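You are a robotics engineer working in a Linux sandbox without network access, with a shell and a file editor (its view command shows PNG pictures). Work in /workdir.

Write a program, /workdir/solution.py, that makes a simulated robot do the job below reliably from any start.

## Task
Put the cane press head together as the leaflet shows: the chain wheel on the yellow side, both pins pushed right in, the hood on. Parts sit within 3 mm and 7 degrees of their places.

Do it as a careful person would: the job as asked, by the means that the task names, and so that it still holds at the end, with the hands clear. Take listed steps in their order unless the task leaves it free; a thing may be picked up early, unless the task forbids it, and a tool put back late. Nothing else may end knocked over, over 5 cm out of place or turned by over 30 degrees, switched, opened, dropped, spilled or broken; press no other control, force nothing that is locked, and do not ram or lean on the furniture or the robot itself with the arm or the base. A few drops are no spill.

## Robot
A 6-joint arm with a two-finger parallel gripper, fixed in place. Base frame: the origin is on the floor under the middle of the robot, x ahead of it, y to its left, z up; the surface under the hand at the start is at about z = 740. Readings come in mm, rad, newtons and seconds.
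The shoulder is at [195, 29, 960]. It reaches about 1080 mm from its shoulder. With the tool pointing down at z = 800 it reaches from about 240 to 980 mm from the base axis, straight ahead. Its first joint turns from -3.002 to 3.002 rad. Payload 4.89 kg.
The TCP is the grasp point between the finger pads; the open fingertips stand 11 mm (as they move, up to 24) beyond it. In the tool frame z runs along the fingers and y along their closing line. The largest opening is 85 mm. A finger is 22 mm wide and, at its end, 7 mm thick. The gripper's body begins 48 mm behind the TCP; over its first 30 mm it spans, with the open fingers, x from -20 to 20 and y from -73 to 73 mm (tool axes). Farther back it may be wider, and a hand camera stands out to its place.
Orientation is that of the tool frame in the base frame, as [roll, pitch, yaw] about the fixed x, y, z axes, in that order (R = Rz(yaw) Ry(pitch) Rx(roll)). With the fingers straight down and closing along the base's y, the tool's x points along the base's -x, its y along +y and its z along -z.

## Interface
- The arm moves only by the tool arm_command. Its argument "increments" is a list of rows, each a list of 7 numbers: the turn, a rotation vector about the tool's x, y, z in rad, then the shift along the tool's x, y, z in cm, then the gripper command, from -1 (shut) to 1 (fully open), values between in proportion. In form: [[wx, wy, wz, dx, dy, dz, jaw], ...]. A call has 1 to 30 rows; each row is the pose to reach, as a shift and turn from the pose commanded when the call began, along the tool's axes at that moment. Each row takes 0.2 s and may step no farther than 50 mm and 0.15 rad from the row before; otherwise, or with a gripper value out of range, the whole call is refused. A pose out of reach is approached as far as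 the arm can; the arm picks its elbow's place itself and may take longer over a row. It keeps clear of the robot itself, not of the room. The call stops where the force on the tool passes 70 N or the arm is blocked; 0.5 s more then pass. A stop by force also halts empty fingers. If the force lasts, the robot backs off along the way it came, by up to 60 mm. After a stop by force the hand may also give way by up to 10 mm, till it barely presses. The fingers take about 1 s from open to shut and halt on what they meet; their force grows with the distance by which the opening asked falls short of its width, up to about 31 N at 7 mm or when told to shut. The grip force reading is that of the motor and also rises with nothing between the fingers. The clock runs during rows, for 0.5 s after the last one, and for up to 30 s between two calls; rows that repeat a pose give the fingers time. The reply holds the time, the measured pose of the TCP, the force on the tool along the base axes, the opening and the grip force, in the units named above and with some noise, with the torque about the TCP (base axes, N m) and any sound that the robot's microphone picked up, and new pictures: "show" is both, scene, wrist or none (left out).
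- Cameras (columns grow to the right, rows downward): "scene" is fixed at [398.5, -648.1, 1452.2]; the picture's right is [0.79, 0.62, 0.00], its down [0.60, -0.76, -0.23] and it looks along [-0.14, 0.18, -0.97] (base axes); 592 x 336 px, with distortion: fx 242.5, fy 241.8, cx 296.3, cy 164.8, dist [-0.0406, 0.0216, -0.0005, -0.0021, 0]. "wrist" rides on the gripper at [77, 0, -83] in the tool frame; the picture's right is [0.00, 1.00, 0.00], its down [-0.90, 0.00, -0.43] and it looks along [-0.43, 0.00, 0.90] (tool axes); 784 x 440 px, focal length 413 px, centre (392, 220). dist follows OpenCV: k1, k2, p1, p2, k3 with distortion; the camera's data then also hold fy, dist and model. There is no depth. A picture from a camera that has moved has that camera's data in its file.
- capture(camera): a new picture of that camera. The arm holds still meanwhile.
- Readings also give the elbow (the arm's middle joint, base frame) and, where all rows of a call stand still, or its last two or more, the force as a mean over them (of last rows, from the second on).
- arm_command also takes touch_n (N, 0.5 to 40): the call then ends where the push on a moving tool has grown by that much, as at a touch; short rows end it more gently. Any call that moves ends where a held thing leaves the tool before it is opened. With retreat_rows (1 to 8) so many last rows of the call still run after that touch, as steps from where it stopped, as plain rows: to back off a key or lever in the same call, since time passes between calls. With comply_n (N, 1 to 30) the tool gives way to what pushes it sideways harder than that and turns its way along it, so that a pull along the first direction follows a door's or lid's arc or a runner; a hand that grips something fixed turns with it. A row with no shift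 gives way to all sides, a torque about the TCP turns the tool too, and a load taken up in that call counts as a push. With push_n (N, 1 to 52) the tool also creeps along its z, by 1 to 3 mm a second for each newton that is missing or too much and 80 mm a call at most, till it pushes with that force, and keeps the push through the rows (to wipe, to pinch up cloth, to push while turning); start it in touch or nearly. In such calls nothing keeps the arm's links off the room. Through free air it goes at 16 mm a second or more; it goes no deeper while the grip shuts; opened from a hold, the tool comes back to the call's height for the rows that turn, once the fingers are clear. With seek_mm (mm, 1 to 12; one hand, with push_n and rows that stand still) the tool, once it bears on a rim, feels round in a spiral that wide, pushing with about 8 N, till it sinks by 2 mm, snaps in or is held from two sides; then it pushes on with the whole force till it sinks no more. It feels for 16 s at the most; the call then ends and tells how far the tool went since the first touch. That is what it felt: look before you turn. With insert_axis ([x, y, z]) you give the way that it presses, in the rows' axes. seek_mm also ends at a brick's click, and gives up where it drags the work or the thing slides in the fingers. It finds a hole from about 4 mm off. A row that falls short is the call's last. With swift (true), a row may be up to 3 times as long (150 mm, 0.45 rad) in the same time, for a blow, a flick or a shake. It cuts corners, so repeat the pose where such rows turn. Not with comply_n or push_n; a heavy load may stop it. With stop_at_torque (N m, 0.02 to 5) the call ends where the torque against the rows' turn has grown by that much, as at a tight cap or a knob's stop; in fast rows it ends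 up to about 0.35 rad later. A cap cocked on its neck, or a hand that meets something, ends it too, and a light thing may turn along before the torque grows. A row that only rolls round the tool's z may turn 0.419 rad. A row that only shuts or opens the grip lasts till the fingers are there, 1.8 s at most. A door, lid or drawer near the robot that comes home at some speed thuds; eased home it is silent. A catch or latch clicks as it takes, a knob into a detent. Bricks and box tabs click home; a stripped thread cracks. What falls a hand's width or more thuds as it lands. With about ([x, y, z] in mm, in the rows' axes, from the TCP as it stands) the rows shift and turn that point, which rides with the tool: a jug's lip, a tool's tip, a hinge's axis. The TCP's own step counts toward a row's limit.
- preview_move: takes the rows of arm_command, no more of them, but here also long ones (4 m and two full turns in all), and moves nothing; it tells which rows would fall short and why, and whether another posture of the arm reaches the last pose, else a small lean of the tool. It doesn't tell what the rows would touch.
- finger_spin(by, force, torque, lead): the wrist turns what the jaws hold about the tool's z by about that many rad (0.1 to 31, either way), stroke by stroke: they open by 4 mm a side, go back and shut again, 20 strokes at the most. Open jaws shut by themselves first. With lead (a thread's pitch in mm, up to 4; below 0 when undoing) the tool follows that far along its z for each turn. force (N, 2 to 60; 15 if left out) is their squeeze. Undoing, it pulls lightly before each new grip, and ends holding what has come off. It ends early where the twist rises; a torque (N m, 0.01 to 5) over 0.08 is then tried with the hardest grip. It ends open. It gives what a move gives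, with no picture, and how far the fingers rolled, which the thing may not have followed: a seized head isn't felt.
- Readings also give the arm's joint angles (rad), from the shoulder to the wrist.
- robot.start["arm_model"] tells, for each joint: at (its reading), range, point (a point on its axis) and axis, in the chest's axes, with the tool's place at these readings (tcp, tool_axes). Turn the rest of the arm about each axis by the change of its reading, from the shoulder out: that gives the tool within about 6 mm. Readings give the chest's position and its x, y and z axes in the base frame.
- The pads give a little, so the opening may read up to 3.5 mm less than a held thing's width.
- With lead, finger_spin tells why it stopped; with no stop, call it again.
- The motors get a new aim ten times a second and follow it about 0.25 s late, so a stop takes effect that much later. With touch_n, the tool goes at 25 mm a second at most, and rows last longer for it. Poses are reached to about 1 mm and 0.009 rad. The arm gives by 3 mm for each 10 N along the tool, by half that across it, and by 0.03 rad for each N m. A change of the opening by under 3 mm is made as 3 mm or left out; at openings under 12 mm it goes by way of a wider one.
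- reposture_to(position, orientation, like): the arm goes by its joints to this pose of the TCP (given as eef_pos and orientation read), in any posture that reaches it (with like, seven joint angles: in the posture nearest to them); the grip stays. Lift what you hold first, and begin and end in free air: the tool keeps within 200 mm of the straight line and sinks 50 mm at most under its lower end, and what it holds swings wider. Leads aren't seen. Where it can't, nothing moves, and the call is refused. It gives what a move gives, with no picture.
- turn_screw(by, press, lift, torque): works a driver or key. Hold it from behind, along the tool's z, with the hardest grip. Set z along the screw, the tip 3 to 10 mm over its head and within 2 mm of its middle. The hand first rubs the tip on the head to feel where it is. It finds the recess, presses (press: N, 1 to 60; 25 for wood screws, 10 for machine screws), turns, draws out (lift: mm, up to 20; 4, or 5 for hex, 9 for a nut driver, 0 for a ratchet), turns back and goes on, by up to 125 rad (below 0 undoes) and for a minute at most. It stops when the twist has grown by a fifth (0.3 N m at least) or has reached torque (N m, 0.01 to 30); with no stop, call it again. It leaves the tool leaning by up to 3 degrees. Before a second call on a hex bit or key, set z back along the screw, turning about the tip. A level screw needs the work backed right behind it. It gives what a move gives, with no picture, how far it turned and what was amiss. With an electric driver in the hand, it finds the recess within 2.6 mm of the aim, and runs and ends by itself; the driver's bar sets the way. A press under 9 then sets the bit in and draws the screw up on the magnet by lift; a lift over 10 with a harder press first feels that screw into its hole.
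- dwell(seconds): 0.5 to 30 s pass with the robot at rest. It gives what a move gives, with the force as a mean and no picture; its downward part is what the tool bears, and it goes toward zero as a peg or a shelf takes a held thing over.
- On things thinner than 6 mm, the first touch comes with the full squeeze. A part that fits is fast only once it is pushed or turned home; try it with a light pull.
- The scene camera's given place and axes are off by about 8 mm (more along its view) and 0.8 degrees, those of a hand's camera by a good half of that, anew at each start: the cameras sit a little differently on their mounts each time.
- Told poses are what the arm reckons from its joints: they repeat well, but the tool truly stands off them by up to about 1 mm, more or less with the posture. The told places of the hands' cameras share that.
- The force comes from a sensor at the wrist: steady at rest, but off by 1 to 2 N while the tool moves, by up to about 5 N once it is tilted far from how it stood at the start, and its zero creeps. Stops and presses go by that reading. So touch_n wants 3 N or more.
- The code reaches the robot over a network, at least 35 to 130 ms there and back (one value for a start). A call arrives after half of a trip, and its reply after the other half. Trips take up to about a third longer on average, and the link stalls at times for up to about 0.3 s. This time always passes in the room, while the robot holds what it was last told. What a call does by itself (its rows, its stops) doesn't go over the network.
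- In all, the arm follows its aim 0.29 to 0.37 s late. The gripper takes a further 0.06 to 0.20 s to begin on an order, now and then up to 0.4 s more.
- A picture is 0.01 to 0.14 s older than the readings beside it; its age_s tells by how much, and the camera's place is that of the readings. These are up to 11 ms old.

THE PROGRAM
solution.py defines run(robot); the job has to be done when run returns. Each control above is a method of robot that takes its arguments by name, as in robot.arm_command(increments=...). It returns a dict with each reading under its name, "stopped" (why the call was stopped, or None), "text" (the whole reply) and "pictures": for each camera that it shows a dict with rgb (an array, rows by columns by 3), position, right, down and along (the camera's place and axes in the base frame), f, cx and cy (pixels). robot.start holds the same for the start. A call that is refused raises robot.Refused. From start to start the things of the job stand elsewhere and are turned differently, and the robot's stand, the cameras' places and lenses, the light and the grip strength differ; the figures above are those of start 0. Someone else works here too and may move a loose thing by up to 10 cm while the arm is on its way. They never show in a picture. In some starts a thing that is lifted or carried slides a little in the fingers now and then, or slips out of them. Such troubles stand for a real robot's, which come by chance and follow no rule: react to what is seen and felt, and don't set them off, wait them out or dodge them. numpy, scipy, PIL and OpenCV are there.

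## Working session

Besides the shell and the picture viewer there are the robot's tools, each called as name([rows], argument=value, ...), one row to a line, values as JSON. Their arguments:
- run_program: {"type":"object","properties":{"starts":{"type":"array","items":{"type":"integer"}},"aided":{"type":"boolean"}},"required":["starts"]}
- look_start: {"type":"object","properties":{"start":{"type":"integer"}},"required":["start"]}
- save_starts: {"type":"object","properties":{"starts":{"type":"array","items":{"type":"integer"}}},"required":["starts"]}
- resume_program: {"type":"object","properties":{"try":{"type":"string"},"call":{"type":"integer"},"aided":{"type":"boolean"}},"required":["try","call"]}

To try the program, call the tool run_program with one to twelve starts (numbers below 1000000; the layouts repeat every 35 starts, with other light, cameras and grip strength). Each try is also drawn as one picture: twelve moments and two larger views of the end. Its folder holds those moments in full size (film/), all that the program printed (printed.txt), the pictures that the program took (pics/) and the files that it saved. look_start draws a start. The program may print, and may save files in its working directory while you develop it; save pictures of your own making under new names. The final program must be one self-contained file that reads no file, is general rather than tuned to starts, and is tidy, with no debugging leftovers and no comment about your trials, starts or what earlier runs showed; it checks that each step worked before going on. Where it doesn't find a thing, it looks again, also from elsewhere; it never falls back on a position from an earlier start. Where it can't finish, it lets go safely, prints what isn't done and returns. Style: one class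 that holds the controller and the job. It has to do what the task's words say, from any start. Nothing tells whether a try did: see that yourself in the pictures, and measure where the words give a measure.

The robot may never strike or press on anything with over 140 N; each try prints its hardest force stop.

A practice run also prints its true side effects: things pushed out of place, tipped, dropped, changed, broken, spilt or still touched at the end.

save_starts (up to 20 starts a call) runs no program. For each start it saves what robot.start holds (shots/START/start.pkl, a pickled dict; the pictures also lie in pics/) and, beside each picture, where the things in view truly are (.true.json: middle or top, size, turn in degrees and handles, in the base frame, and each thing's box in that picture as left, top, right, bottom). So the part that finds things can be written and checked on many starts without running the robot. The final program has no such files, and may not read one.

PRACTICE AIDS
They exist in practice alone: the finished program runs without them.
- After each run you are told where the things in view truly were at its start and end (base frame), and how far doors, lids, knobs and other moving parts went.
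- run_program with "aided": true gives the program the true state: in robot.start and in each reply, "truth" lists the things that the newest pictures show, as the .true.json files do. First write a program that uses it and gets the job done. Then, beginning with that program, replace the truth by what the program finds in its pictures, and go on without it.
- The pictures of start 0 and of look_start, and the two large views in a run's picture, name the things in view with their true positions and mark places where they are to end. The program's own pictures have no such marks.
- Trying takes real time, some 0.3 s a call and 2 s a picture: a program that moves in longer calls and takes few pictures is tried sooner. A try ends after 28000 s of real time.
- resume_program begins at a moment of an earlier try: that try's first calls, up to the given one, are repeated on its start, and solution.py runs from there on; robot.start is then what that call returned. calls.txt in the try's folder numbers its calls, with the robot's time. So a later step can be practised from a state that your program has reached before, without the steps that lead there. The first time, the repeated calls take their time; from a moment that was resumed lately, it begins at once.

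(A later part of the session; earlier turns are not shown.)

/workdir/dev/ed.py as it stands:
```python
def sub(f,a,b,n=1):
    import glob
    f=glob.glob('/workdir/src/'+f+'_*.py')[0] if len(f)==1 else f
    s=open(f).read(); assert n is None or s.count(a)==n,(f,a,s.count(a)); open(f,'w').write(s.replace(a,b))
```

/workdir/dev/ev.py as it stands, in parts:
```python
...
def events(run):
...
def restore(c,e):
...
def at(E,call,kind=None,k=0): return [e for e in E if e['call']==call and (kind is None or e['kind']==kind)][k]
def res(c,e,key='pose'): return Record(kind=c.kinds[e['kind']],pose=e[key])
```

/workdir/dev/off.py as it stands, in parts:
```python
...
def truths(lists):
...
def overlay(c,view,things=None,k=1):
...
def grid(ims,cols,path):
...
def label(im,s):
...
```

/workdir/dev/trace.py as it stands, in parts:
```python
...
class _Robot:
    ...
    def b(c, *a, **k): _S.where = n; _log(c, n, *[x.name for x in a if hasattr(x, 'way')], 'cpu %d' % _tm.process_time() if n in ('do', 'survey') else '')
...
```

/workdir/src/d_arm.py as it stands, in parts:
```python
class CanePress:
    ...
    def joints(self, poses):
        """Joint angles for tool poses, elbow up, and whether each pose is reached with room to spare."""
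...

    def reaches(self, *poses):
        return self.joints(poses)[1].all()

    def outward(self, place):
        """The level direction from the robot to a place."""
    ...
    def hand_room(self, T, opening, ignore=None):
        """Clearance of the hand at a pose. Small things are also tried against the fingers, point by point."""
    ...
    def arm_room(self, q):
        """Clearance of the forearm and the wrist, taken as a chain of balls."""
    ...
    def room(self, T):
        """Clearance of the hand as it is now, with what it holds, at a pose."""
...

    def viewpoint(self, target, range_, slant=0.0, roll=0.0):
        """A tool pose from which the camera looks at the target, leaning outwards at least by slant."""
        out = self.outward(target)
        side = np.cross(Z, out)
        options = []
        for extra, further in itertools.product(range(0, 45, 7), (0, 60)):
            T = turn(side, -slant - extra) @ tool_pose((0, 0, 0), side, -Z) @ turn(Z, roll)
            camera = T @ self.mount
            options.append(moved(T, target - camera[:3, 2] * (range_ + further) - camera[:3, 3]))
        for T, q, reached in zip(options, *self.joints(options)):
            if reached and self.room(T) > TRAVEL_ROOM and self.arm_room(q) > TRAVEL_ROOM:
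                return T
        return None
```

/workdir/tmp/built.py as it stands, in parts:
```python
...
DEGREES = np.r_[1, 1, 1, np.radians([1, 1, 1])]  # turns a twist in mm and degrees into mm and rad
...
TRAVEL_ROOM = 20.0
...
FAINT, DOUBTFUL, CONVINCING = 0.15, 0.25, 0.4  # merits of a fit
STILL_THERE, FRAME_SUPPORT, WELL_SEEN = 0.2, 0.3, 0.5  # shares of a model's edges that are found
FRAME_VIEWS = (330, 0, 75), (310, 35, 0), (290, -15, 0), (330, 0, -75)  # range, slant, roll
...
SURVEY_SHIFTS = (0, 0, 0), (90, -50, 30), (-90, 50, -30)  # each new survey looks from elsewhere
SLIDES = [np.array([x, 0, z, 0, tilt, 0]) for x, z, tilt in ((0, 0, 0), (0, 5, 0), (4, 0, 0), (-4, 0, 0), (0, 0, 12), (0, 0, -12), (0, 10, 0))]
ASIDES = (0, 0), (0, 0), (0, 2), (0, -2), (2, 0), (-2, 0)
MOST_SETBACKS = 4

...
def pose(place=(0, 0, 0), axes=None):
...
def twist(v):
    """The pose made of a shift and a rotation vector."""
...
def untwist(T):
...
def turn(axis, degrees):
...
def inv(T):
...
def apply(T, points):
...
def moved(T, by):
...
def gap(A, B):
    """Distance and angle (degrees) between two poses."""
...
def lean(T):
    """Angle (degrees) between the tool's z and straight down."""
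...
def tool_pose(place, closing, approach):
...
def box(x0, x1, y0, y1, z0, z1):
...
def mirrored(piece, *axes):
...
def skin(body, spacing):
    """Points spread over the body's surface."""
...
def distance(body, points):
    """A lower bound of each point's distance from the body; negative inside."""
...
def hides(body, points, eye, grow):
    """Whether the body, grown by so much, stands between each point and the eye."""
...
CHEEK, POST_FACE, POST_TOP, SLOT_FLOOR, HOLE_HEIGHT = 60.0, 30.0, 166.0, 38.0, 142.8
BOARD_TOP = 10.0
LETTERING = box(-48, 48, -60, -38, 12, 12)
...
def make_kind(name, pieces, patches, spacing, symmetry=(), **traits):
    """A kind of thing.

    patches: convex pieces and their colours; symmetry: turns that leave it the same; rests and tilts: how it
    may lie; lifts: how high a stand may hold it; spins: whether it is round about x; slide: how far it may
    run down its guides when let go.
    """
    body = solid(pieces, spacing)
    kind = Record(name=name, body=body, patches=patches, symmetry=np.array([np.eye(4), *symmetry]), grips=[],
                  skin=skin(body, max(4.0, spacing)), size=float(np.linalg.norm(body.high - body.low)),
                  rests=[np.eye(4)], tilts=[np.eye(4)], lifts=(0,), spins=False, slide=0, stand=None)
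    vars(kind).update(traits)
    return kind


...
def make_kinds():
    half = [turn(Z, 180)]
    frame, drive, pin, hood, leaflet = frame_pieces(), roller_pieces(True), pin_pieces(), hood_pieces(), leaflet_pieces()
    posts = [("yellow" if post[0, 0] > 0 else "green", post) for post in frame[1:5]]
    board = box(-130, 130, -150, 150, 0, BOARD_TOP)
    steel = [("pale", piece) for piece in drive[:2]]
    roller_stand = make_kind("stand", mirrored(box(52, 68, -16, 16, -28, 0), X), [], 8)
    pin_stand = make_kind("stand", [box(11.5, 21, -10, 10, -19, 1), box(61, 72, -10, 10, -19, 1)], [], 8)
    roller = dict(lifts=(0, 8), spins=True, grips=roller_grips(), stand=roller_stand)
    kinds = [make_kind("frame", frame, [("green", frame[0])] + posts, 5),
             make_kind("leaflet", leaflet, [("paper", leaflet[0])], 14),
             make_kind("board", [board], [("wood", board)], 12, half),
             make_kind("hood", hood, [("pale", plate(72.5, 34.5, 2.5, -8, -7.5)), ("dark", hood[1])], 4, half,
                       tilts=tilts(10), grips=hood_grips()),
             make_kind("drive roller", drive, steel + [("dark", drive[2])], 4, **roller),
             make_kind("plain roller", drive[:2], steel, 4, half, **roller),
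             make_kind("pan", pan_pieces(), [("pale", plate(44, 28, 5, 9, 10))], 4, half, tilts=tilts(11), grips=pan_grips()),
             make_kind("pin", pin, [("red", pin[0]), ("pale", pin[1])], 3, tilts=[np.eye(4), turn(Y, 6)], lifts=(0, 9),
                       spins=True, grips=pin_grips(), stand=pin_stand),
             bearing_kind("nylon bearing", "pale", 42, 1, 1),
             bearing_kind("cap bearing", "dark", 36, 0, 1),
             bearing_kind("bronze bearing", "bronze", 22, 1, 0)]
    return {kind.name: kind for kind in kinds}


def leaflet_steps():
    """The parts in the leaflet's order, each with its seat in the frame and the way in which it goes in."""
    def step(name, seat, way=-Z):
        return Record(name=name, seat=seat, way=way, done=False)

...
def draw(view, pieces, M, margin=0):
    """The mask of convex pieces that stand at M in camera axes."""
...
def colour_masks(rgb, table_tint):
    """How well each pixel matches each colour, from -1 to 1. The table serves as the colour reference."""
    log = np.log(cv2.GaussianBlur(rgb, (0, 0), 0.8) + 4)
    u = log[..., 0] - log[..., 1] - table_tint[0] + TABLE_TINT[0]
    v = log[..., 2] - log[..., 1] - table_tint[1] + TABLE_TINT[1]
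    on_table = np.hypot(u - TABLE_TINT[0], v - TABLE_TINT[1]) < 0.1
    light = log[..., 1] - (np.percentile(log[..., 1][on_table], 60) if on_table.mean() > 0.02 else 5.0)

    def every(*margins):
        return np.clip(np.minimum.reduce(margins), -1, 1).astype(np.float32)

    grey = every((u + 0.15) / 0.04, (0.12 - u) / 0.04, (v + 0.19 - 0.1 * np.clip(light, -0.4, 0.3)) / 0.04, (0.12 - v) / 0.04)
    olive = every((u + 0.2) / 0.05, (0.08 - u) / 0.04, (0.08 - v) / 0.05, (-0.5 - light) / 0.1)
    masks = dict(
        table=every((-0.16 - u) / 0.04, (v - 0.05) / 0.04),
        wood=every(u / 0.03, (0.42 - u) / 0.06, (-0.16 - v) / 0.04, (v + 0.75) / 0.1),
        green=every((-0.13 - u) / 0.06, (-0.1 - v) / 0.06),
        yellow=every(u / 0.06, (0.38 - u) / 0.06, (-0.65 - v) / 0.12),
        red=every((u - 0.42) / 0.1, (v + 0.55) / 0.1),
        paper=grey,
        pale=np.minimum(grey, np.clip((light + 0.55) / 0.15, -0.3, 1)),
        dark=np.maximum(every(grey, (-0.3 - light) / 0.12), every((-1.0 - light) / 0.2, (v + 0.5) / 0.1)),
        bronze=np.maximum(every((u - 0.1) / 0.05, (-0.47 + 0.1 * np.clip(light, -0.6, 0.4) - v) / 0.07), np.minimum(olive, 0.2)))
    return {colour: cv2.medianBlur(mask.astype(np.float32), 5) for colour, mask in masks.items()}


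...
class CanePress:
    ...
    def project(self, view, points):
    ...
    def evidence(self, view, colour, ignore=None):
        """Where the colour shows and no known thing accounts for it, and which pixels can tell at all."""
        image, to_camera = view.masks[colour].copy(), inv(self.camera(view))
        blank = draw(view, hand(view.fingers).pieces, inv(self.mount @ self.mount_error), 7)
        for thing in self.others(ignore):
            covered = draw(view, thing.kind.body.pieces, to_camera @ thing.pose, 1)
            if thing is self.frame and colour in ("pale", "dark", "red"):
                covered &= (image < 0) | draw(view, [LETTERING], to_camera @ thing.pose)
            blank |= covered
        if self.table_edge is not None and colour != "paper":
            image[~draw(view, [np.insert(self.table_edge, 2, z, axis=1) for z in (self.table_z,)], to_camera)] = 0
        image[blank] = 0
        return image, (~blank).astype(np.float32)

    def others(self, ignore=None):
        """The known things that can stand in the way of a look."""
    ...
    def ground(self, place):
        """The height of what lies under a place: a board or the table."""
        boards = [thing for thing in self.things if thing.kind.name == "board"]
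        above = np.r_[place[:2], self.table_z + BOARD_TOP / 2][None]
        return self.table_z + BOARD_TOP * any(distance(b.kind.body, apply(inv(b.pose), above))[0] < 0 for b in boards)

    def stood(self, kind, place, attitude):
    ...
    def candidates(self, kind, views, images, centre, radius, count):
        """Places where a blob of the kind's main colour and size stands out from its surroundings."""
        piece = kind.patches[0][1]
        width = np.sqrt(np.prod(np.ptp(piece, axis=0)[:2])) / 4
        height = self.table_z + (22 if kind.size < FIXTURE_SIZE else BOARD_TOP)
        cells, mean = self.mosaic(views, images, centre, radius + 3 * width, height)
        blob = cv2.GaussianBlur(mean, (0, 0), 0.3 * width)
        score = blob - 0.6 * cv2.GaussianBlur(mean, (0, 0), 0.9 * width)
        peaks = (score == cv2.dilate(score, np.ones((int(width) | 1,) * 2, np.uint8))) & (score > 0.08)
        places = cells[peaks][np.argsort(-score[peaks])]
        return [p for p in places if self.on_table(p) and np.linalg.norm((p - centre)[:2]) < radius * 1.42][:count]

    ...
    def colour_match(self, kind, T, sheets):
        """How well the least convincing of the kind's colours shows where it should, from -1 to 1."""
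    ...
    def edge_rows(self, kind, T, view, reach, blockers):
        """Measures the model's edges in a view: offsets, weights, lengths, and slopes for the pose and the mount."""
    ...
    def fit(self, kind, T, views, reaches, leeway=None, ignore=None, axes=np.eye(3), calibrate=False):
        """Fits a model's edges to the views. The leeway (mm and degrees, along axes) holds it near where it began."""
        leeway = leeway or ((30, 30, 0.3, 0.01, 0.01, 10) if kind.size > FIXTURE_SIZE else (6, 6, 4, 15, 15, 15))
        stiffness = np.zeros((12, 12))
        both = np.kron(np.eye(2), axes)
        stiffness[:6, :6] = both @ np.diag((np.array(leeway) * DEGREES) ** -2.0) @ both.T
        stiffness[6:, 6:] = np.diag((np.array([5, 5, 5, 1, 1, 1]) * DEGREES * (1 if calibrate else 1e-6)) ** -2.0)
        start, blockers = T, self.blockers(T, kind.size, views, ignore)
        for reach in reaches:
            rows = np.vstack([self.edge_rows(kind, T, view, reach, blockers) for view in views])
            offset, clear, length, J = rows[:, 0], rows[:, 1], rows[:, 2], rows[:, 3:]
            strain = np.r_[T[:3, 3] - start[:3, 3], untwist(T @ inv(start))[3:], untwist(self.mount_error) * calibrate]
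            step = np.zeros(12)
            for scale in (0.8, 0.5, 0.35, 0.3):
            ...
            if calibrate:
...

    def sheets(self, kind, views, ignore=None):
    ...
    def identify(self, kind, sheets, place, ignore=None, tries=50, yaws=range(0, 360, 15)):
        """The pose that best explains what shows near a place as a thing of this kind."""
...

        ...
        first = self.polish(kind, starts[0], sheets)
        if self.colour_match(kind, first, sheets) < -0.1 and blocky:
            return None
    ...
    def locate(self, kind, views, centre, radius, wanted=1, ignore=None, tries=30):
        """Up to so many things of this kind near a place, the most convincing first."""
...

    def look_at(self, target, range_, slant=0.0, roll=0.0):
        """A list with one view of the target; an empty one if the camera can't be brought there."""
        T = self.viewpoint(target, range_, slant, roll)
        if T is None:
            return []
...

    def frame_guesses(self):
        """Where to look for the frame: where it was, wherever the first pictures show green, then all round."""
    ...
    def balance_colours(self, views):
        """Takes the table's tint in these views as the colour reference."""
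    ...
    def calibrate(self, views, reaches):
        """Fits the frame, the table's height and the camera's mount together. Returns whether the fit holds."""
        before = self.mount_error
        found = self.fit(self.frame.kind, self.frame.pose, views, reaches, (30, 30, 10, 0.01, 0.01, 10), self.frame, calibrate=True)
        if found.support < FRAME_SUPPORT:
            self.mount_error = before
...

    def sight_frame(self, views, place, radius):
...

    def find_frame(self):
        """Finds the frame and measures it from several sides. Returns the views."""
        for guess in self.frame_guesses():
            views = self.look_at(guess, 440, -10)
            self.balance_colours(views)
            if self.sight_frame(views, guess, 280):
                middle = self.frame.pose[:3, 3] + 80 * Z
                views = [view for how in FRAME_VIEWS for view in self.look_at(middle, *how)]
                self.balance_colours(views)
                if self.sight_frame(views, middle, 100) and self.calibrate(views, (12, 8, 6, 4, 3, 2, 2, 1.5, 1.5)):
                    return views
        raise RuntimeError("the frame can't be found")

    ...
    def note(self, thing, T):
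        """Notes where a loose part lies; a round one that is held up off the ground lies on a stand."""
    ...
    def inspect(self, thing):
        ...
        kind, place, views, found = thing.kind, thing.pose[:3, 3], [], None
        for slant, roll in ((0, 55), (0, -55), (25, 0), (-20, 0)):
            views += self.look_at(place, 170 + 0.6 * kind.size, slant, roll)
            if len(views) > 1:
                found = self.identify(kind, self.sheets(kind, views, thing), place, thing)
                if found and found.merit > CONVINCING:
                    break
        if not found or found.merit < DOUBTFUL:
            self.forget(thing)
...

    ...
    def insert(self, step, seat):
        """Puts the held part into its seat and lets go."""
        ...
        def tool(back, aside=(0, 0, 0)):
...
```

View /workdir/runs/012_start7/film.png

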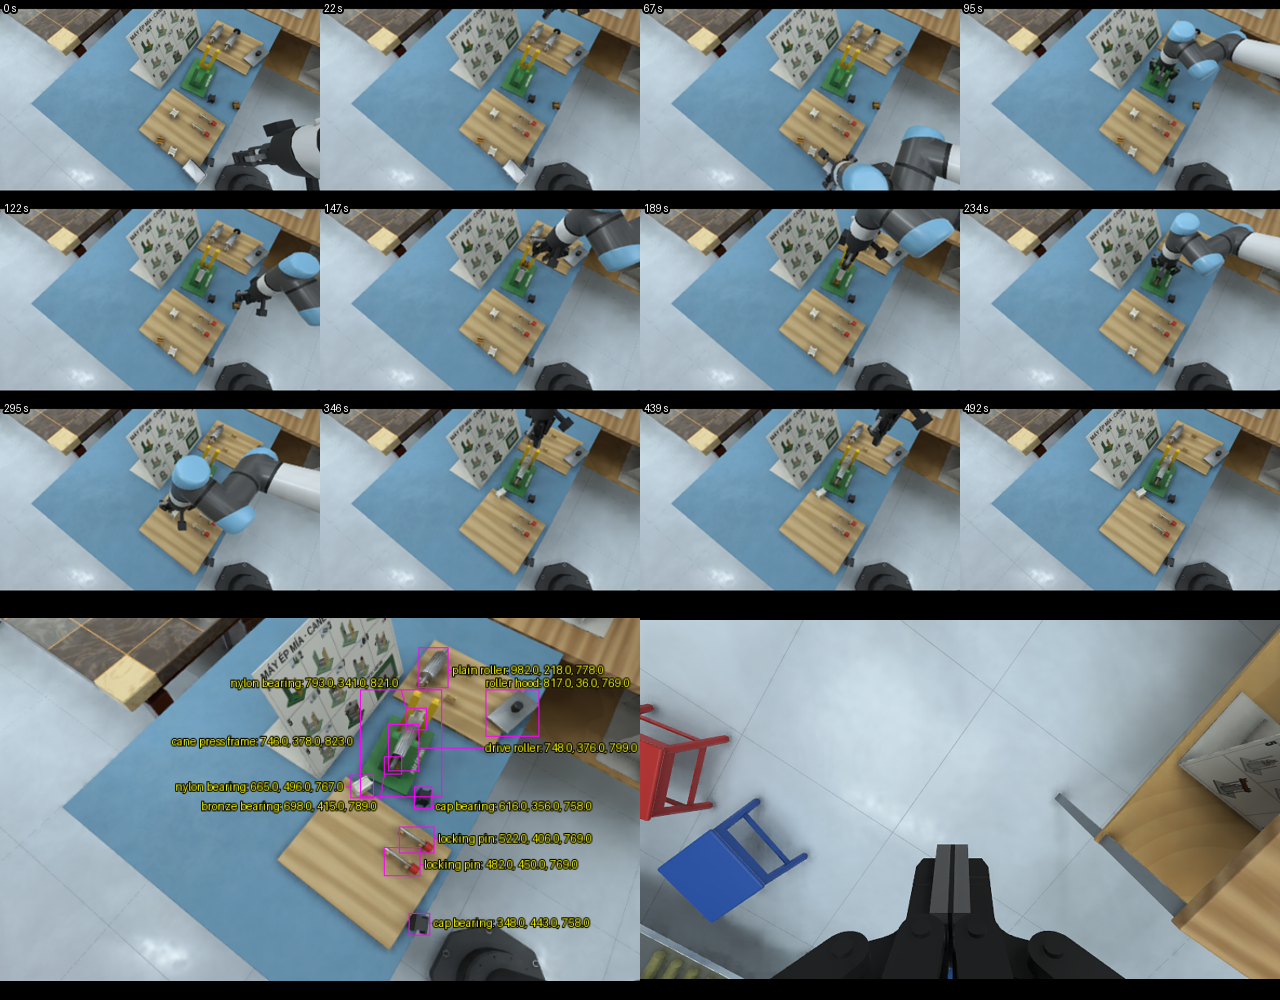

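```bash
cd /workdir && cat > tmp/n1.py <<'EOF'
import sys; sys.path.insert(0,'/workdir/dev')
from ev import *
import collections
S=collections.defaultdict(list)
for s in (1,6,8,9,7,10,5):
    c,E=events(f'012_start{s}')
    steps=leaflet_steps(); k=0
    for e in E:
        if e['tag']=='fit' and e['kind']!='frame' and e['where']=='track_frame':
            V=restore(c,e); F=c.frame.pose
            k=min(range(12),key=lambda i:gap(F@steps[i].seat,e['start'])[0])
            def meas(st,back=0):
                K=c.kinds[st.name]; P=F@pose(-st.way*back)@st.seat
                f=c.fit(K,P,V,(6,4,3,2,1.5),(2,2,3,3,3,3))
                return f.support,f.length,c.colour_match(K,f.pose,c.sheets(K,V))
            S[steps[k].name,'in'].append(meas(steps[k]))
            S[steps[k].name,'in but tested 12 out'].append(meas(steps[k],12))
            if k<11:
                c.things.append(Record(kind=c.kinds[steps[k].name],pose=F@steps[k].seat,step=True))
                S[steps[k+1].name,'absent'].append(meas(steps[k+1]))
for k in sorted(S):
    a=np.array(S[k]); print('%-15s %-22s n=%2d'%(k[0],k[1],len(a)),'sup',np.round(np.percentile(a[:,0],[0,50,100]),2),'len',np.percentile(a[:,1],[0,50]).astype(int),'match',np.round(np.percentile(a[:,2],[0,50,100]),2))
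EOF
export OMP_NUM_THREADS=1 OPENBLAS_NUM_THREADS=1; python tmp/n1.py
```

```text
bronze bearing  absent                 n=13 sup [0.19 0.31 0.37] len [235 439] match [-0.85 -0.58  0.  ]
bronze bearing  in                     n=11 sup [0.71 0.76 0.81] len [491 533] match [-0.44  0.    0.  ]
bronze bearing  in but tested 12 out   n=11 sup [0.28 0.29 0.39] len [532 552] match [-0.82 -0.63  0.  ]
cap bearing     absent                 n= 8 sup [0.19 0.3  0.41] len [315 477] match [-0.95 -0.71  0.09]
cap bearing     in                     n= 8 sup [0.67 0.73 0.77] len [474 505] match [0.88 0.91 0.93]
cap bearing     in but tested 12 out   n= 8 sup [0.33 0.38 0.45] len [583 602] match [0.58 0.64 0.7 ]
drive roller    absent                 n= 5 sup [0.2  0.32 0.38] len [869 947] match [-0.86 -0.62 -0.46]
drive roller    in                     n= 5 sup [0.57 0.61 0.68] len [1215 1286] match [0.45 0.51 0.64]
drive roller    in but tested 12 out   n= 5 sup [0.29 0.33 0.4 ] len [1343 1375] match [-0.04  0.26  0.49]
hood            absent                 n= 4 sup [0.24 0.25 0.32] len [1785 1884] match [-1.   -0.99 -0.98]
hood            in                     n= 4 sup [0.63 0.65 0.66] len [2128 2222] match [0.49 0.73 0.82]
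hood            in but tested 12 out   n= 4 sup [0.21 0.27 0.31] len [2181 2284] match [-0.03  0.24  0.26]
nylon bearing   absent                 n=10 sup [0.12 0.3  0.47] len [284 516] match [-0.91 -0.77  0.  ]
nylon bearing   in                     n= 9 sup [0.67 0.75 0.82] len [573 598] match [0.83 0.95 0.96]
nylon bearing   in but tested 12 out   n= 9 sup [0.28 0.35 0.43] len [663 685] match [0.47 0.86 0.95]
pan             in                     n= 7 sup [0.47 0.61 0.65] len [1348 1412] match [0.96 0.97 0.98]
pan             in but tested 12 out   n= 7 sup [0.2  0.23 0.36] len [1438 1485] match [0.96 0.97 0.98]
pin             absent                 n= 8 sup [0.14 0.19 0.25] len [279 334] match [-0.94 -0.89 -0.02]
pin             in                     n= 8 sup [0.71 0.76 0.81] len [421 444] match [0.07 0.19 0.3 ]
pin             in but tested 12 out   n= 8 sup [0.24 0.28 0.31] len [461 475] match [-0.49 -0.18  0.18]
plain roller    absent                 n= 4 sup [0.31 0.32 0.38] len [825 913] match [-0.99 -0.99 -0.98]
plain roller    in                     n= 4 sup [0.56 0.56 0.61] len [1102 1136] match [0.97 0.97 0.98]
plain roller    in but tested 12 out   n= 4 sup [0.34 0.34 0.35] len [1206 1266] match [0.49 0.59 0.65]
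```

```bash
cd /workdir && cat > tmp/n2.py <<'EOF'
import sys; sys.path.insert(0,'/workdir/dev')
from ev import *
ims=[]
for s in (1,6):
    c,E=events(f'012_start{s}'); done=set()
    for e in E:
        if e['tag']=='fit' and e['where']=='measure_grip' and e['kind'] not in done and e['kind'] in ('pin','pan','drive roller','hood','cap bearing','bronze bearing')[:6 if s==1 else 3]:
            done.add(e['kind']); V=restore(c,e)
            ims.append(label(cv2.resize(overlay(c,V[0],[res(c,e)]),None,fx=.6,fy=.6,interpolation=cv2.INTER_AREA),'%s %.2f'%(e['kind'],e['support'])))
grid(ims,3,'tmp/o.png')
EOF
export OMP_NUM_THREADS=1 OPENBLAS_NUM_THREADS=1; python tmp/n2.py
```

```text
(no output)
```

View /workdir/tmp/o.png

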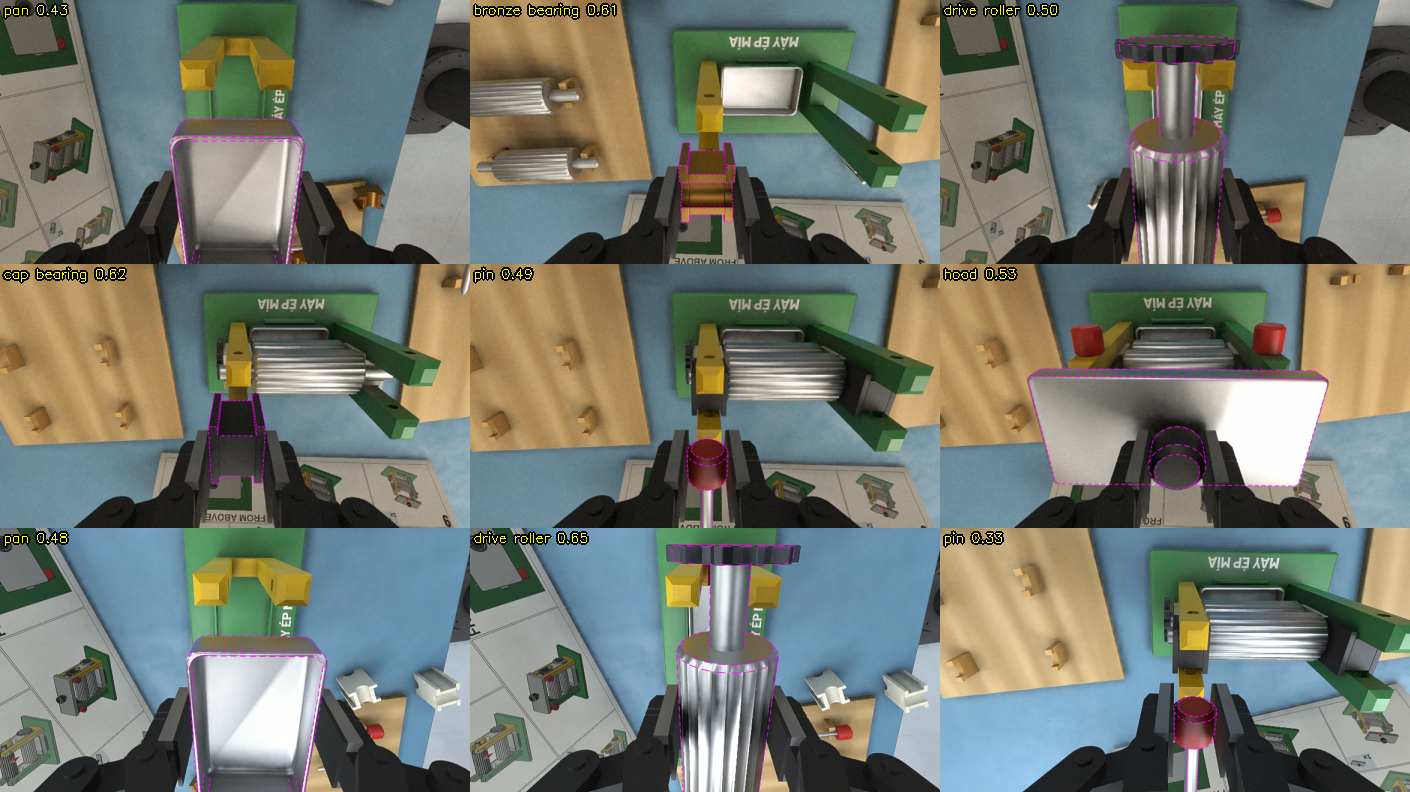

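```bash
cd /workdir && PYTHONPATH=dev python - <<'EOF'
from ed import sub
sub('e','''        matched = length @ (clear * np.exp(-((offset - J @ step) / 0.7) ** 2))''','''        tolerance = np.maximum(0.7, 0.3 * np.linalg.norm(J[:, :3], axis=1))
        matched = length @ (clear * np.exp(-((offset - J @ step) / tolerance) ** 2))''')
EOF
cat > tmp/n3.py <<'EOF'
import sys; sys.path.insert(0,'/workdir/dev')
from ev import *
import collections
S=collections.defaultdict(list)
H=[(0,0,0),(0,2.5,0),(0,5,0),(0,10,0),(0,-5,0),(4,0,0),(-4,0,0),(0,0,6),(0,0,-6),(0,0,12),(0,0,-12),(0,0,25),(0,0,-25),(0,0,45),(0,0,-45)]
print(H)
t0=time.time();n=0
for s in (1,6,8,9,7,10):
    c,E=events(f'012_start{s}'); done=set()
    for e in E:
        if e['tag']=='fit' and e['where']=='measure_grip' and e['call'] not in done:
            done.add(e['call']); V=restore(c,e); tool=e['tool']; K=c.kinds[e['kind']]; row=[]
            for x,z,t in H:
                st=tool@twist(np.array([x,0,z,0,t,0])*DEGREES)@inv(tool)@e['start']
                f=c.fit(K,st,V,(9,6,4,3,2,1.5),(1,.5,.5,.3,1,.3),c.held,tool[:3,:3]); n+=1
                if not row: ref=f
                d=gap(f.pose,ref.pose)
                row.append((f.support,f.length,*d))
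            S[e['kind']].append(row)
print((time.time()-t0)/n)
np.set_printoptions(linewidth=200,precision=2,suppress=True)
for k in S:
    a=np.array(S[k]); print(k,len(a)); print('  min',a[:,:,0].min(0)); print('  max',a[:,:,0].max(0)); print('  rel',(a[:,:,0]/a[:,:1,0]).max(0)); print('  mm ',np.median(a[:,:,2],0).round(1)); print('  deg',np.median(a[:,:,3],0).round(0))
EOF
export OMP_NUM_THREADS=1 OPENBLAS_NUM_THREADS=1; python tmp/n3.py
```

```text
[(0, 0, 0), (0, 2.5, 0), (0, 5, 0), (0, 10, 0), (0, -5, 0), (4, 0, 0), (-4, 0, 0), (0, 0, 6), (0, 0, -6), (0, 0, 12), (0, 0, -12), (0, 0, 25), (0, 0, -25), (0, 0, 45), (0, 0, -45)]
0.025591761048077144
pan 7
  min [0.52 0.32 0.32 0.2  0.47 0.2  0.26 0.33 0.39 0.23 0.41 0.08 0.31 0.1  0.1 ]
  max [0.7  0.64 0.46 0.36 0.58 0.44 0.44 0.48 0.72 0.49 0.51 0.24 0.61 0.19 0.38]
  rel [1.   0.98 0.89 0.69 0.94 0.75 0.68 0.92 1.32 0.79 0.93 0.45 0.99 0.34 0.68]
  mm  [ 0.   2.2  4.9 10.3  4.3  3.7  2.8  1.8  1.4  5.4  4.1  9.3  8.7 17.4 15.9]
  deg [ 0.  1.  1.  2.  2.  1.  1.  5.  3. 13. 10. 26. 25. 46. 44.]
bronze bearing 10
  min [0.72 0.4  0.35 0.23 0.4  0.39 0.35 0.39 0.38 0.35 0.31 0.28 0.16 0.23 0.23]
  max [0.81 0.71 0.48 0.35 0.51 0.49 0.8  0.55 0.49 0.46 0.41 0.36 0.41 0.39 0.42]
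  rel [1.   0.97 0.66 0.48 0.65 0.65 1.05 0.77 0.67 0.63 0.54 0.48 0.52 0.53 0.57]
  mm  [ 0.   2.   4.8  9.8  5.1  4.8  4.   1.5  0.4  4.9  3.9 10.6  9.3 18.4 17.8]
  deg [ 0.  0.  0.  0.  0.  1.  0.  6.  5. 13. 12. 25. 25. 45. 45.]
drive roller 5
  min [0.65 0.5  0.38 0.22 0.3  0.35 0.36 0.28 0.28 0.26 0.18 0.2  0.22 0.25 0.18]
  max [0.78 0.7  0.5  0.43 0.52 0.46 0.44 0.47 0.57 0.34 0.33 0.28 0.34 0.29 0.23]
  rel [1.   0.99 0.75 0.64 0.78 0.7  0.66 0.7  0.73 0.53 0.49 0.42 0.53 0.44 0.35]
  mm  [ 0.   1.5  5.1  9.8  4.9  4.   4.2  1.2  2.   2.6  4.   6.4  6.5 11.9 11.7]
  deg [ 0.  1.  1.  1.  1.  0.  0.  4.  5. 11. 12. 25. 25. 45. 45.]
nylon bearing 9
  min [0.71 0.61 0.44 0.3  0.4  0.26 0.21 0.44 0.37 0.33 0.23 0.2  0.15 0.24 0.14]
  max [0.81 0.71 0.56 0.38 0.52 0.41 0.41 0.6  0.7  0.42 0.38 0.32 0.29 0.32 0.35]
  rel [1.   0.91 0.71 0.49 0.64 0.56 0.53 0.74 0.89 0.53 0.49 0.41 0.38 0.42 0.45]
  mm  [ 0.   1.6  5.   9.8  5.   4.2  1.9  1.4  0.5  6.5  6.  14.1 15.  25.4 26. ]
  deg [ 0.  0.  1.  1.  1.  0.  1.  5.  2. 12. 12. 25. 25. 45. 45.]
plain roller 4
  min [0.4  0.49 0.45 0.37 0.34 0.3  0.36 0.36 0.4  0.24 0.23 0.22 0.23 0.23 0.23]
  max [0.79 0.7  0.58 0.52 0.53 0.57 0.56 0.57 0.55 0.34 0.48 0.34 0.28 0.37 0.27]
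  rel [1.   1.39 1.12 1.05 0.97 0.89 0.88 1.   0.98 0.85 0.95 0.85 0.69 0.93 0.56]
  mm  [ 0.   2.4  4.5 10.   5.3  3.4  4.3  0.9  0.9  2.1  2.8  5.3  5.1  8.9  9.1]
  deg [ 0.  1.  1.  1.  2.  0.  0.  5.  4. 12. 11. 26. 25. 45. 44.]
cap bearing 8
  min [0.65 0.6  0.35 0.37 0.37 0.35 0.41 0.39 0.4  0.31 0.28 0.25 0.15 0.22 0.11]
  max [0.76 0.77 0.54 0.45 0.55 0.67 0.77 0.54 0.56 0.45 0.4  0.32 0.45 0.27 0.27]
  rel [1.   1.09 0.71 0.64 0.74 0.96 1.02 0.74 0.74 0.59 0.52 0.49 0.59 0.37 0.39]
  mm  [ 0.   1.8  4.8  9.8  5.3  2.4  0.5  1.8  2.1  6.3  5.1 13.4 11.4 24.4 23.2]
  deg [ 0.  0.  1.  0.  1.  0.  0.  5.  5. 12. 12. 25. 26. 45. 45.]
pin 10
  min [0.37 0.35 0.28 0.21 0.27 0.22 0.26 0.28 0.32 0.26 0.3  0.17 0.27 0.2  0.18]
  max [0.78 0.61 0.46 0.38 0.38 0.43 0.4  0.48 0.51 0.47 0.46 0.38 0.41 0.39 0.28]
  rel [1.   1.01 0.9  0.72 0.78 0.91 0.95 0.96 1.04 0.88 1.01 0.68 1.04 0.92 0.68]
  mm  [ 0.   2.6  5.  10.   5.   4.2  3.7  0.8  0.7  3.1  2.6  6.4  7.5 12.3 12.7]
  deg [ 0.  0.  0.  0.  0.  0.  0.  6.  6. 12. 12. 25. 25. 45. 45.]
hood 4
  min [0.61 0.49 0.14 0.26 0.39 0.42 0.32 0.3  0.27 0.23 0.29 0.19 0.12 0.21 0.11]
  max [0.66 0.6  0.45 0.37 0.52 0.46 0.45 0.55 0.43 0.38 0.47 0.34 0.14 0.28 0.22]
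  rel [1.   0.94 0.69 0.57 0.83 0.76 0.69 0.84 0.69 0.6  0.72 0.56 0.23 0.45 0.35]
  mm  [ 0.   1.6  5.1 10.4  4.7  4.1  4.4  0.2  2.3  5.3  2.8  9.9 10.5 17.1 17.2]
  deg [ 0.  1.  2.  2.  1.  1.  1.  3.  7. 11. 12. 23. 26. 44. 46.]
```

```bash
cd /workdir && PYTHONPATH=dev python - <<'EOF'
from ed import sub
# constants
sub('a','MOST_SETBACKS = 4','MOST_SETBACKS = 14')
sub('a','''SLIDES = [np.array([x, 0, z, 0, tilt, 0]) for x, z, tilt in ((0, 0, 0), (0, 5, 0), (4, 0, 0), (-4, 0, 0), (0, 0, 12), (0, 0, -12), (0, 10, 0))]''',
'''SLIDES = ([(0, z, 0) for z in (0, 2.5, 5, 7.5, 10)] + [(x, 0, 0) for x in (4, -4)]
          + [(0, 0, tilt) for tilt in (6, -6, 12, -12, 25, -25, 45, -45)])  # across, along and round the pads''')
sub('a','STILL_THERE, FRAME_SUPPORT, WELL_SEEN = 0.2, 0.3, 0.5','STILL_THERE, FRAME_SUPPORT, WELL_SEEN = 0.22, 0.3, 0.52')
# frame patches, decks
sub('b','''BOARD_TOP = 10.0''','''BOARD_TOP, BASE_TOP = 10.0, 12.0''')
sub('b','''    posts = [("yellow" if post[0, 0] > 0 else "green", post) for post in frame[1:5]]
''','''    rim = mirrored(box(70, 99, -61, 61, 0, 11.4), X) + mirrored(box(-70, 70, 34, 61, 0, 11.4), Y)
    paint = [("green", piece) for piece in rim] + [("yellow" if post[0, 0] > 0 else "green", post) for post in frame[1:5]]
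''')
sub('b','make_kind("frame", frame, [("green", frame[0])] + posts, 5)','make_kind("frame", frame, paint, 5, deck=BASE_TOP)')
sub('b','make_kind("board", [board], [("wood", board)], 12, half)','make_kind("board", [board], [("wood", board)], 12, half, deck=BOARD_TOP)')
sub('b','spins=False, slide=0, stand=None)','spins=False, slide=0, stand=None, deck=0)')
sub('b','''    run down its guides when let go.
''','''    run down its guides when let go; deck: the height of its top, if parts may lie on it.
''')
sub('b','Record(name=name, seat=seat, way=way, done=False)','Record(name=name, seat=seat, way=way, begun=False, done=False)')
# glare
sub('c','''    masks = dict(
''','''    glare = np.minimum(every((rgb[..., 0] - 232) / 8, (-0.1 - v) / 0.04), 0)
    masks = dict(
''')
sub('c','''        bronze=np.maximum(every((u - 0.1) / 0.05, (-0.47 + 0.1 * np.clip(light, -0.6, 0.4) - v) / 0.07), np.minimum(olive, 0.2)))''',
'''        bronze=np.maximum.reduce([every((u - 0.1) / 0.05, (-0.47 + 0.1 * np.clip(light, -0.6, 0.4) - v) / 0.07),
                                  np.minimum(olive, 0.2), glare]))''')
sub('e','if self.colour_match(kind, first, sheets) < -0.1 and blocky:','if self.colour_match(kind, first, sheets) < -0.25 and blocky:')
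sub('e','''            if thing is self.frame and colour in ("pale", "dark", "red"):
                covered &= (image < 0) | draw(view, [LETTERING], to_camera @ thing.pose)
''','''            if thing is self.frame and colour in ("pale", "dark", "red", "bronze"):
                alike = [piece for paint, piece in thing.kind.patches if paint == "yellow"] if colour == "bronze" else [LETTERING]
                covered &= (image < 0.25) | draw(view, alike, to_camera @ thing.pose, 2)
''')
sub('e','''        """The height of what lies under a place: a board or the table."""
        boards = [thing for thing in self.things if thing.kind.name == "board"]
        above = np.r_[place[:2], self.table_z + BOARD_TOP / 2][None]
        return self.table_z + BOARD_TOP * any(distance(b.kind.body, apply(inv(b.pose), above))[0] < 0 for b in boards)
''','''        """The height of what lies under a place: the frame's base, a board or the table."""
        low = np.r_[place[:2], self.table_z + BOARD_TOP / 2][None]
        return self.table_z + max((thing.kind.deck for thing in self.things
                                   if thing.kind.deck and distance(thing.kind.body, apply(inv(thing.pose), low))[0] < 0), default=0)
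''')
sub('e','''        piece = kind.patches[0][1]
''','''        piece = np.vstack([piece for colour, piece in kind.patches if colour == kind.patches[0][0]])
''')
# viewpoints
s=open('src/d_arm.py').read(); i=s.index('    def viewpoint(')
open('src/d_arm.py','w').write(s[:i]+'''    def viewpoint(self, target, range_, slant=0.0, roll=0.0, thing=None):
        """A tool pose from which the camera looks at the target, as near as can be to the range and slant asked for."""
        out = self.outward(target)
        side = np.cross(Z, out)
        options, best = [], (np.inf, None)
        for extra, further, bank in itertools.product(range(0, 45, 7), (0, 60, 120), (0, 20, -20)):
            T = turn(out, bank) @ turn(side, -slant - extra) @ tool_pose((0, 0, 0), side, -Z) @ turn(Z, roll)
            camera = T @ self.mount
            T = moved(T, target - camera[:3, 2] * (range_ + further) - camera[:3, 3])
            options.append((extra / 7 + further / 80 + abs(bank) / 8, T))
        options.sort(key=lambda option: option[0])
        for (cost, T), q, reached in zip(options, *self.joints([T for _, T in options])):
            if reached and cost < best[0] and self.room(T) > TRAVEL_ROOM and self.arm_room(q) > TRAVEL_ROOM:
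                cost += 10 * self.hidden_share(thing, (T @ self.mount)[:3, 3]) if thing else 0
                best = min(best, (cost, T), key=lambda option: option[0])
        return best[1]

    def hidden_share(self, thing, eye):
        points = apply(thing.pose, thing.kind.skin[::7])
        return np.mean(np.any([hides(other.kind.body, apply(inv(other.pose), points), apply(inv(other.pose), eye), 0)
                               for other in self.others(thing) if other.kind.name != "stand"], axis=0))
''')
sub('d','''    def reaches(self, *poses):
        return self.joints(poses)[1].all()

''','')
sub('g','''    def look_at(self, target, range_, slant=0.0, roll=0.0):
        """A list with one view of the target; an empty one if the camera can't be brought there."""
        T = self.viewpoint(target, range_, slant, roll)
''','''    def look_at(self, target, range_, slant=0.0, roll=0.0, thing=None):
        """A list with one view of the target; an empty one if the camera can't be brought there."""
        if not self.held and self.hand_room(self.aim, 85) > 8:
            self.opening = 85.0
        T = self.viewpoint(target, range_, slant, roll, thing)
''')
sub('g','''        for guess in self.frame_guesses():
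            views = self.look_at(guess, 440, -10)
            self.balance_colours(views)
            if self.sight_frame(views, guess, 280):
                middle = self.frame.pose[:3, 3] + 80 * Z
                views = [view for how in FRAME_VIEWS for view in self.look_at(middle, *how)]
                self.balance_colours(views)
                if self.sight_frame(views, middle, 100) and self.calibrate(views, (12, 8, 6, 4, 3, 2, 2, 1.5, 1.5)):
                    return views
''','''        if self.frame:
            views = self.circle_frame()
            if self.calibrate(views, (6, 4, 3, 2, 2, 1.5, 1.5)):
                return views
        for guess in self.frame_guesses():
            views = self.look_at(guess, 440, -10)
            self.balance_colours(views)
            if self.sight_frame(views, guess, 280):
                views = self.circle_frame()
                self.balance_colours(views)
                if self.sight_frame(views, self.frame.pose[:3, 3], 100) and self.calibrate(views, (12, 8, 6, 4, 3, 2, 2, 1.5, 1.5)):
                    return views
''')
sub('g','''    def find_frame(self):
''','''    def circle_frame(self):
        return [view for how in FRAME_VIEWS for view in self.look_at(self.frame.pose[:3, 3] + 80 * Z, *how)]

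    def find_frame(self):
''')
sub('g','''        before = self.mount_error
        found = self.fit(self.frame.kind, self.frame.pose, views, reaches, (30, 30, 10, 0.01, 0.01, 10), self.frame, calibrate=True)
        if found.support < FRAME_SUPPORT:''','''        before = self.mount_error
        found = self.fit(self.frame.kind, self.frame.pose, views, reaches, (30, 30, 10, 0.01, 0.01, 10), self.frame, calibrate=True)
        if found.support < 0.8 * WELL_SEEN:''')
sub('e','''            rows = np.vstack([self.edge_rows(kind, T, view, reach, blockers) for view in views])''',
'''            rows = np.vstack([np.zeros((0, 15))] + [self.edge_rows(kind, T, view, reach, blockers) for view in views])''')
sub('g','''        for slant, roll in ((0, 55), (0, -55), (25, 0), (-20, 0)):
            views += self.look_at(place, 170 + 0.6 * kind.size, slant, roll)
''','''        for slant, roll in ((0, 55), (0, -55), (25, 0), (-20, 0), (15, 130), (15, -130)):
            views += self.look_at(place, 170 + 0.6 * kind.size, slant, roll, thing)
''')
sub('g','''                if found and found.merit > CONVINCING:
                    break
''','''                if (found and found.merit > CONVINCING) or len(views) == 4:
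                    break
''')
EOF
cat > tmp/n4.py <<'EOF'
import sys; sys.path.insert(0,'/workdir/dev')
from ev import *
c,E=events('012_start3')
e=[e for e in E if e['tag']=='locate' and e['kind']=='bronze bearing'][0]
V=restore(c,[x for x in E if x['tag']=='fit' and x['where']=='pick'][0])
for t in c.things:
    if t.kind.name=='bronze bearing':
        print(np.round(apply(inv(c.frame.pose),t.pose[:3,3])),np.round(t.pose[:3,3]))
        for slant, roll in ((0, 55), (0, -55), (25, 0), (-20, 0), (15, 130), (15, -130)):
            t0=time.time(); T=c.viewpoint(t.pose[:3,3],170+.6*t.kind.size,slant,roll,t)
            print(slant,roll,T is not None and (round(lean(T)),np.round((T@c.mount)[:3,3]-t.pose[:3,3]),c.hidden_share(t,(T@c.mount)[:3,3])),round(time.time()-t0,2))
EOF
export OMP_NUM_THREADS=1 OPENBLAS_NUM_THREADS=1; python tmp/n4.py; cat tmp/g1.py; ls tmp/*.py
```

```text
[   2. -124.   10.] [ 707. -371.  751.]
0 55 (0, array([ -8.,  85., 179.]), np.float64(0.0)) 0.04
0 -55 (0, array([-77., -36., 179.]), np.float64(0.0)) 0.01
25 0 (25, array([-133.,   76.,  126.]), np.float64(0.0)) 0.02
-20 0 (20, array([-21.,  12., 258.]), np.float64(0.0)) 0.02
15 130 (15, array([ 38.,  54., 188.]), np.float64(0.0)) 0.01
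15 -130 (15, array([-27., -60., 188.]), np.float64(0.0)) 0.01
[-41.  97.  11.] [ 928. -328.  751.]
0 55 (7, array([-66., 145., 276.]), np.float64(0.0)) 0.02
0 -55 (7, array([-145.,  -65.,  276.]), np.float64(0.0)) 0.02
25 0 (32, array([-206.,  152.,  191.]), np.float64(0.0)) 0.03
-20 0 (20, array([-80., 115., 218.]), np.float64(0.0)) 0.03
15 130 (15, array([ 38.,  77., 244.]), np.float64(0.0)) 0.02
15 -130 (15, array([-22., -83., 244.]), np.float64(0.0)) 0.01
sys_path=__import__('sys').path.insert(0,'/workdir/dev')
from off import *
import json,glob
out=[]
for f in sorted(glob.glob('shots/*/start.pkl'),key=lambda f:int(f.split('/')[1])):
    d=pickle.load(open(f,'rb')); c=CanePress(Record(start=d)); s=int(f.split('/')[1])
    T=[t for k in (s,s%35) for g in glob.glob(f'shots/{k}/pics/*.true.json') for t in json.load(open(g))['things'] if t['name']=='cane press frame']
    G=c.frame_guesses()
    if T:
        dd=[np.linalg.norm((g-T[0]['centre'])[:2]) for g in G]; k=next((i for i,x in enumerate(dd) if x<200),-1); out.append(f'{s}:{k}/{len(G)-6}:{dd[k]:.0f}')
    else: out.append(f'{s}:?/{len(G)-6}')
print(' '.join(out))
tmp/built.py
tmp/col.py
tmp/collect_tail.py
tmp/e1.py
tmp/f1.py
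tmp/f2.py
tmp/f3.py
tmp/g1.py
tmp/gt.py
tmp/lab.py
tmp/m1.py
tmp/n1.py
tmp/n2.py
tmp/n3.py
tmp/n4.py
tmp/p1.py
tmp/p2.py
tmp/p3.py
tmp/pl.py
tmp/tab.py
tmp/v1.py
tmp/v2.py
tmp/v3.py
tmp/v4.py
tmp/v5.py
tmp/v6.py
tmp/wb.py
```

```bash
cd /workdir && cat > dev/reloc.py <<'EOF'
# replays the surveys of runs and compares with the truth
import sys; sys.path.insert(0,'/workdir/dev')
from ev import *
def resurvey(c,E,verbose=False):
    out=[]
    calls=sorted({e['call'] for e in E if e['tag']=='locate' and e['kind']=='board'})
    for call in calls:
        es=[e for e in E if e['tag']=='locate' and e['call']==call]; e=[x for x in es if x['kind']=='board'][0]
        V=restore(c,e); n0=min(v.n for v in V)
        TR=truths([x['truth'] or [] for x in E if n0<=x['call']<=call]+[[t for L in e.get('seen',[]) for t in L]])
        row=[]
        for x in es:
            if x['kind'] in('frame',): continue
            K=c.kinds[x['kind']]; wanted=2 if K.name=='board' else sum(s.name==K.name for s in leaflet_steps())-sum(t[0]==K.name and t[2] for t in x['things'])
            F=c.locate(K,V,c.frame.pose[:3,3],600,wanted)
            for f in F:
                c.note(f,f.pose); c.things.append(f); d=min([gap(f.pose,P)[0] for P in x['poses']],default=999)
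                if verbose or d>3 or f.merit<0.4: row.append('%s %.2f/%.2f%s'%(K.name[:6],f.merit,f.match,' NEW%s'%np.round(apply(inv(c.frame.pose),f.pose[:3,3])) if d>3 else ''))
            if len(F)<wanted: row.append('MISSING '+K.name)
        print(c.run,call,' | '.join(row))
if __name__=='__main__':
    for p in sys.argv[1:]:
        for f in sorted(glob.glob(f'/workdir/runs/{p}/events.pkl')):
            c,E=events(f.split('/')[-2]); resurvey(c,E)
EOF
cat > tmp/n5.py <<'EOF'
import sys; sys.path.insert(0,'/workdir/dev')
from ev import *
for s in (7,10,5,3,1):
  c,E=events(f'012_start{s}'); row=[]
  for e in E:
    if e['tag']=='locate' and e['kind']=='frame' and e['call']<165:
        V=restore(c,e); F=[x for x in E if x['tag']=='fit' and x['kind']=='frame'][1]['pose']; c.things=[]
        uv=c.project(V[0],F[:3,3]) if V else np.zeros(2)
        if not(100<uv[0]<700 and 50<uv[1]<400): continue
        r=c.locate(c.kinds['frame'],V,F[:3,3],280 if len(V)==1 else 100)
        row.append('%d/%d: %s'%(e['call'],len(V),r and '%.2f %.2f %s'%(r[0].merit,r[0].match,np.round(gap(r[0].pose,F)))))
  print(s,' | '.join(row))
EOF
export OMP_NUM_THREADS=1 OPENBLAS_NUM_THREADS=1; python tmp/n5.py & python dev/reloc.py '012*'; wait; python tmp/g1.py
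```

```text
7 2/1: 0.53 0.67 [3. 0.] | 10/4: 0.41 0.72 [2. 0.] | 141/1: 0.34 0.25 [0. 0.] | 147/1: 0.38 0.42 [1. 0.] | 149/1: 0.30 0.01 [1. 0.] | 157/4: 0.43 0.25 [0. 0.]
10 2/1: 0.32 0.69 [4. 1.] | 10/4: 0.31 0.74 [4. 2.] | 55/1: [] | 57/1: 0.52 0.67 [1. 0.] | 65/4: 0.54 0.70 [0. 0.] | 78/1: [] | 80/1: 0.52 0.67 [1. 0.] | 88/4: 0.52 0.71 [0. 0.] | 101/1: [] | 103/1: 0.52 0.67 [1. 0.] | 111/4: 0.53 0.71 [0. 0.]
5 2/1: 0.48 0.65 [4. 0.] | 10/4: 0.29 0.60 [4. 0.] | 69/1: [] | 71/1: [] | 81/4: [] | 92/1: [] | 94/1: [] | 104/4: 0.51 0.60 [0. 0.] | 115/1: [] | 117/1: [] | 127/4: 0.51 0.57 [0. 0.]
3 2/1: 0.43 0.70 [8. 0.] | 10/4: 0.25 0.66 [8. 0.] | 69/1: [] | 73/1: [] | 81/4: 0.54 0.62 [0. 0.] | 92/1: [] | 96/1: [] | 104/4: 0.55 0.63 [0. 0.] | 115/1: [] | 119/1: 0.15 0.15 [5. 1.] | 127/4: 0.55 0.64 [0. 0.]
1 2/1: 0.57 0.68 [3. 0.] | 10/4: 0.40 0.74 [3. 0.]
012_start1 26 pin 0.37/0.47
012_start10 26 
012_start3 26 
012_start5 26 bronze 0.52/0.09 NEW[-358.  125.   10.] | bronze 0.38/0.56
012_start6 26 board 0.38/0.43
012_start7 26 
012_start8 26 
012_start9 26 
012_start9 68 
012_start9 100 
0:0/4:24 1:0/3:56 2:0/4:39 3:0/2:19 4:0/3:9 5:0/3:47 6:0/2:50 7:0/2:17 8:0/2:22 9:0/4:53 10:0/2:19 11:0/2:76 12:0/3:6 13:0/2:44 14:0/3:32 15:0/1:34 16:0/2:20 17:0/3:34 18:0/4:47 19:0/2:45 20:0/2:28 21:0/2:24 22:0/3:56 23:0/2:14 24:0/4:32 25:0/1:20 26:0/3:69 27:0/2:87 28:0/3:7 29:0/3:21 30:0/3:33 31:0/1:22 32:0/2:48 33:0/3:44 34:0/3:9 35:0/2:19 36:0/2:27 37:0/3:15 38:0/2:70 39:0/3:47 42:0/2:14 43:0/2:24 46:0/2:5 47:0/2:38 48:0/1:35 51:0/2:48 52:0/3:58 54:0/3:49 55:0/2:42 57:0/3:53 58:0/1:3 61:0/3:70 62:0/2:25 63:0/4:20 66:0/4:16 70:0/3:52 71:0/2:36 72:0/4:32 73:0/3:38 74:0/4:13 77:0/3:36 78:0/4:63 79:0/2:57 81:0/2:10 82:0/3:17 83:0/3:14 86:0/3:31 87:0/4:43 89:0/2:9 90:0/3:43 92:0/3:53 93:0/2:27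 97:0/2:23 98:0/4:33 103:0/2:10
```

```bash
cd /workdir && cat > tmp/n6.py <<'EOF'
import sys; sys.path.insert(0,'/workdir/dev')
from ev import *
ims=[]
for s,call in ((5,81),(5,69),(10,55),(3,69)):
    c,E=events(f'012_start{s}'); e=at(E,call,'frame')
    V=restore(c,e); F=[x for x in E if x['tag']=='fit' and x['kind']=='frame'][1]['pose']; c.things=[]
    K=c.kinds['frame']; sh=c.sheets(K,V)
    P=c.candidates(K,V,[s_[2]['green'] for s_ in sh],F[:3,3],280 if len(V)==1 else 100,4)
    print(s,call,[np.round(apply(inv(F),p)[:2]) for p in P])
    f=c.identify(K,sh,P[0]) if P else None
    if f: print(f.merit,f.match,f.support,np.round(untwist(inv(F)@f.pose)/DEGREES))
    ims.append(cv2.resize(overlay(c,V[0],[f or Record(kind=K,pose=F)]),None,fx=.5,fy=.5)); ims.append(cv2.resize(np.dstack([(sh[0][2]['green'][0]*127+128).astype(np.uint8)]*3),None,fx=.5,fy=.5))
grid(ims,4,'tmp/o.png')
EOF
export OMP_NUM_THREADS=1 OPENBLAS_NUM_THREADS=1; python tmp/n6.py
```

```text
5 81 [array([-56.,  -5.])]
-0.2280102323512446 -0.9603356462804583 0.2663343742588648 [-120.   -0.   -0.   -0.   -0. -180.]
5 69 [array([-52., -13.])]
-0.280484033945443 -0.9509803921568627 0.20757733806463885 [-45.  42.   0.   0.   0.  95.]
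10 55 [array([-53.,   3.])]
-0.19581209605244995 -0.8529411764705882 0.2922430816001919 [-39.  39.  -0.   0.   0.  90.]
3 69 [array([-55.,  -1.]), array([121., 219.])]
-0.1950779661507067 -0.7967479674796748 0.2678564150759478 [-37.  39.  -0.   0.   0.  90.]
```

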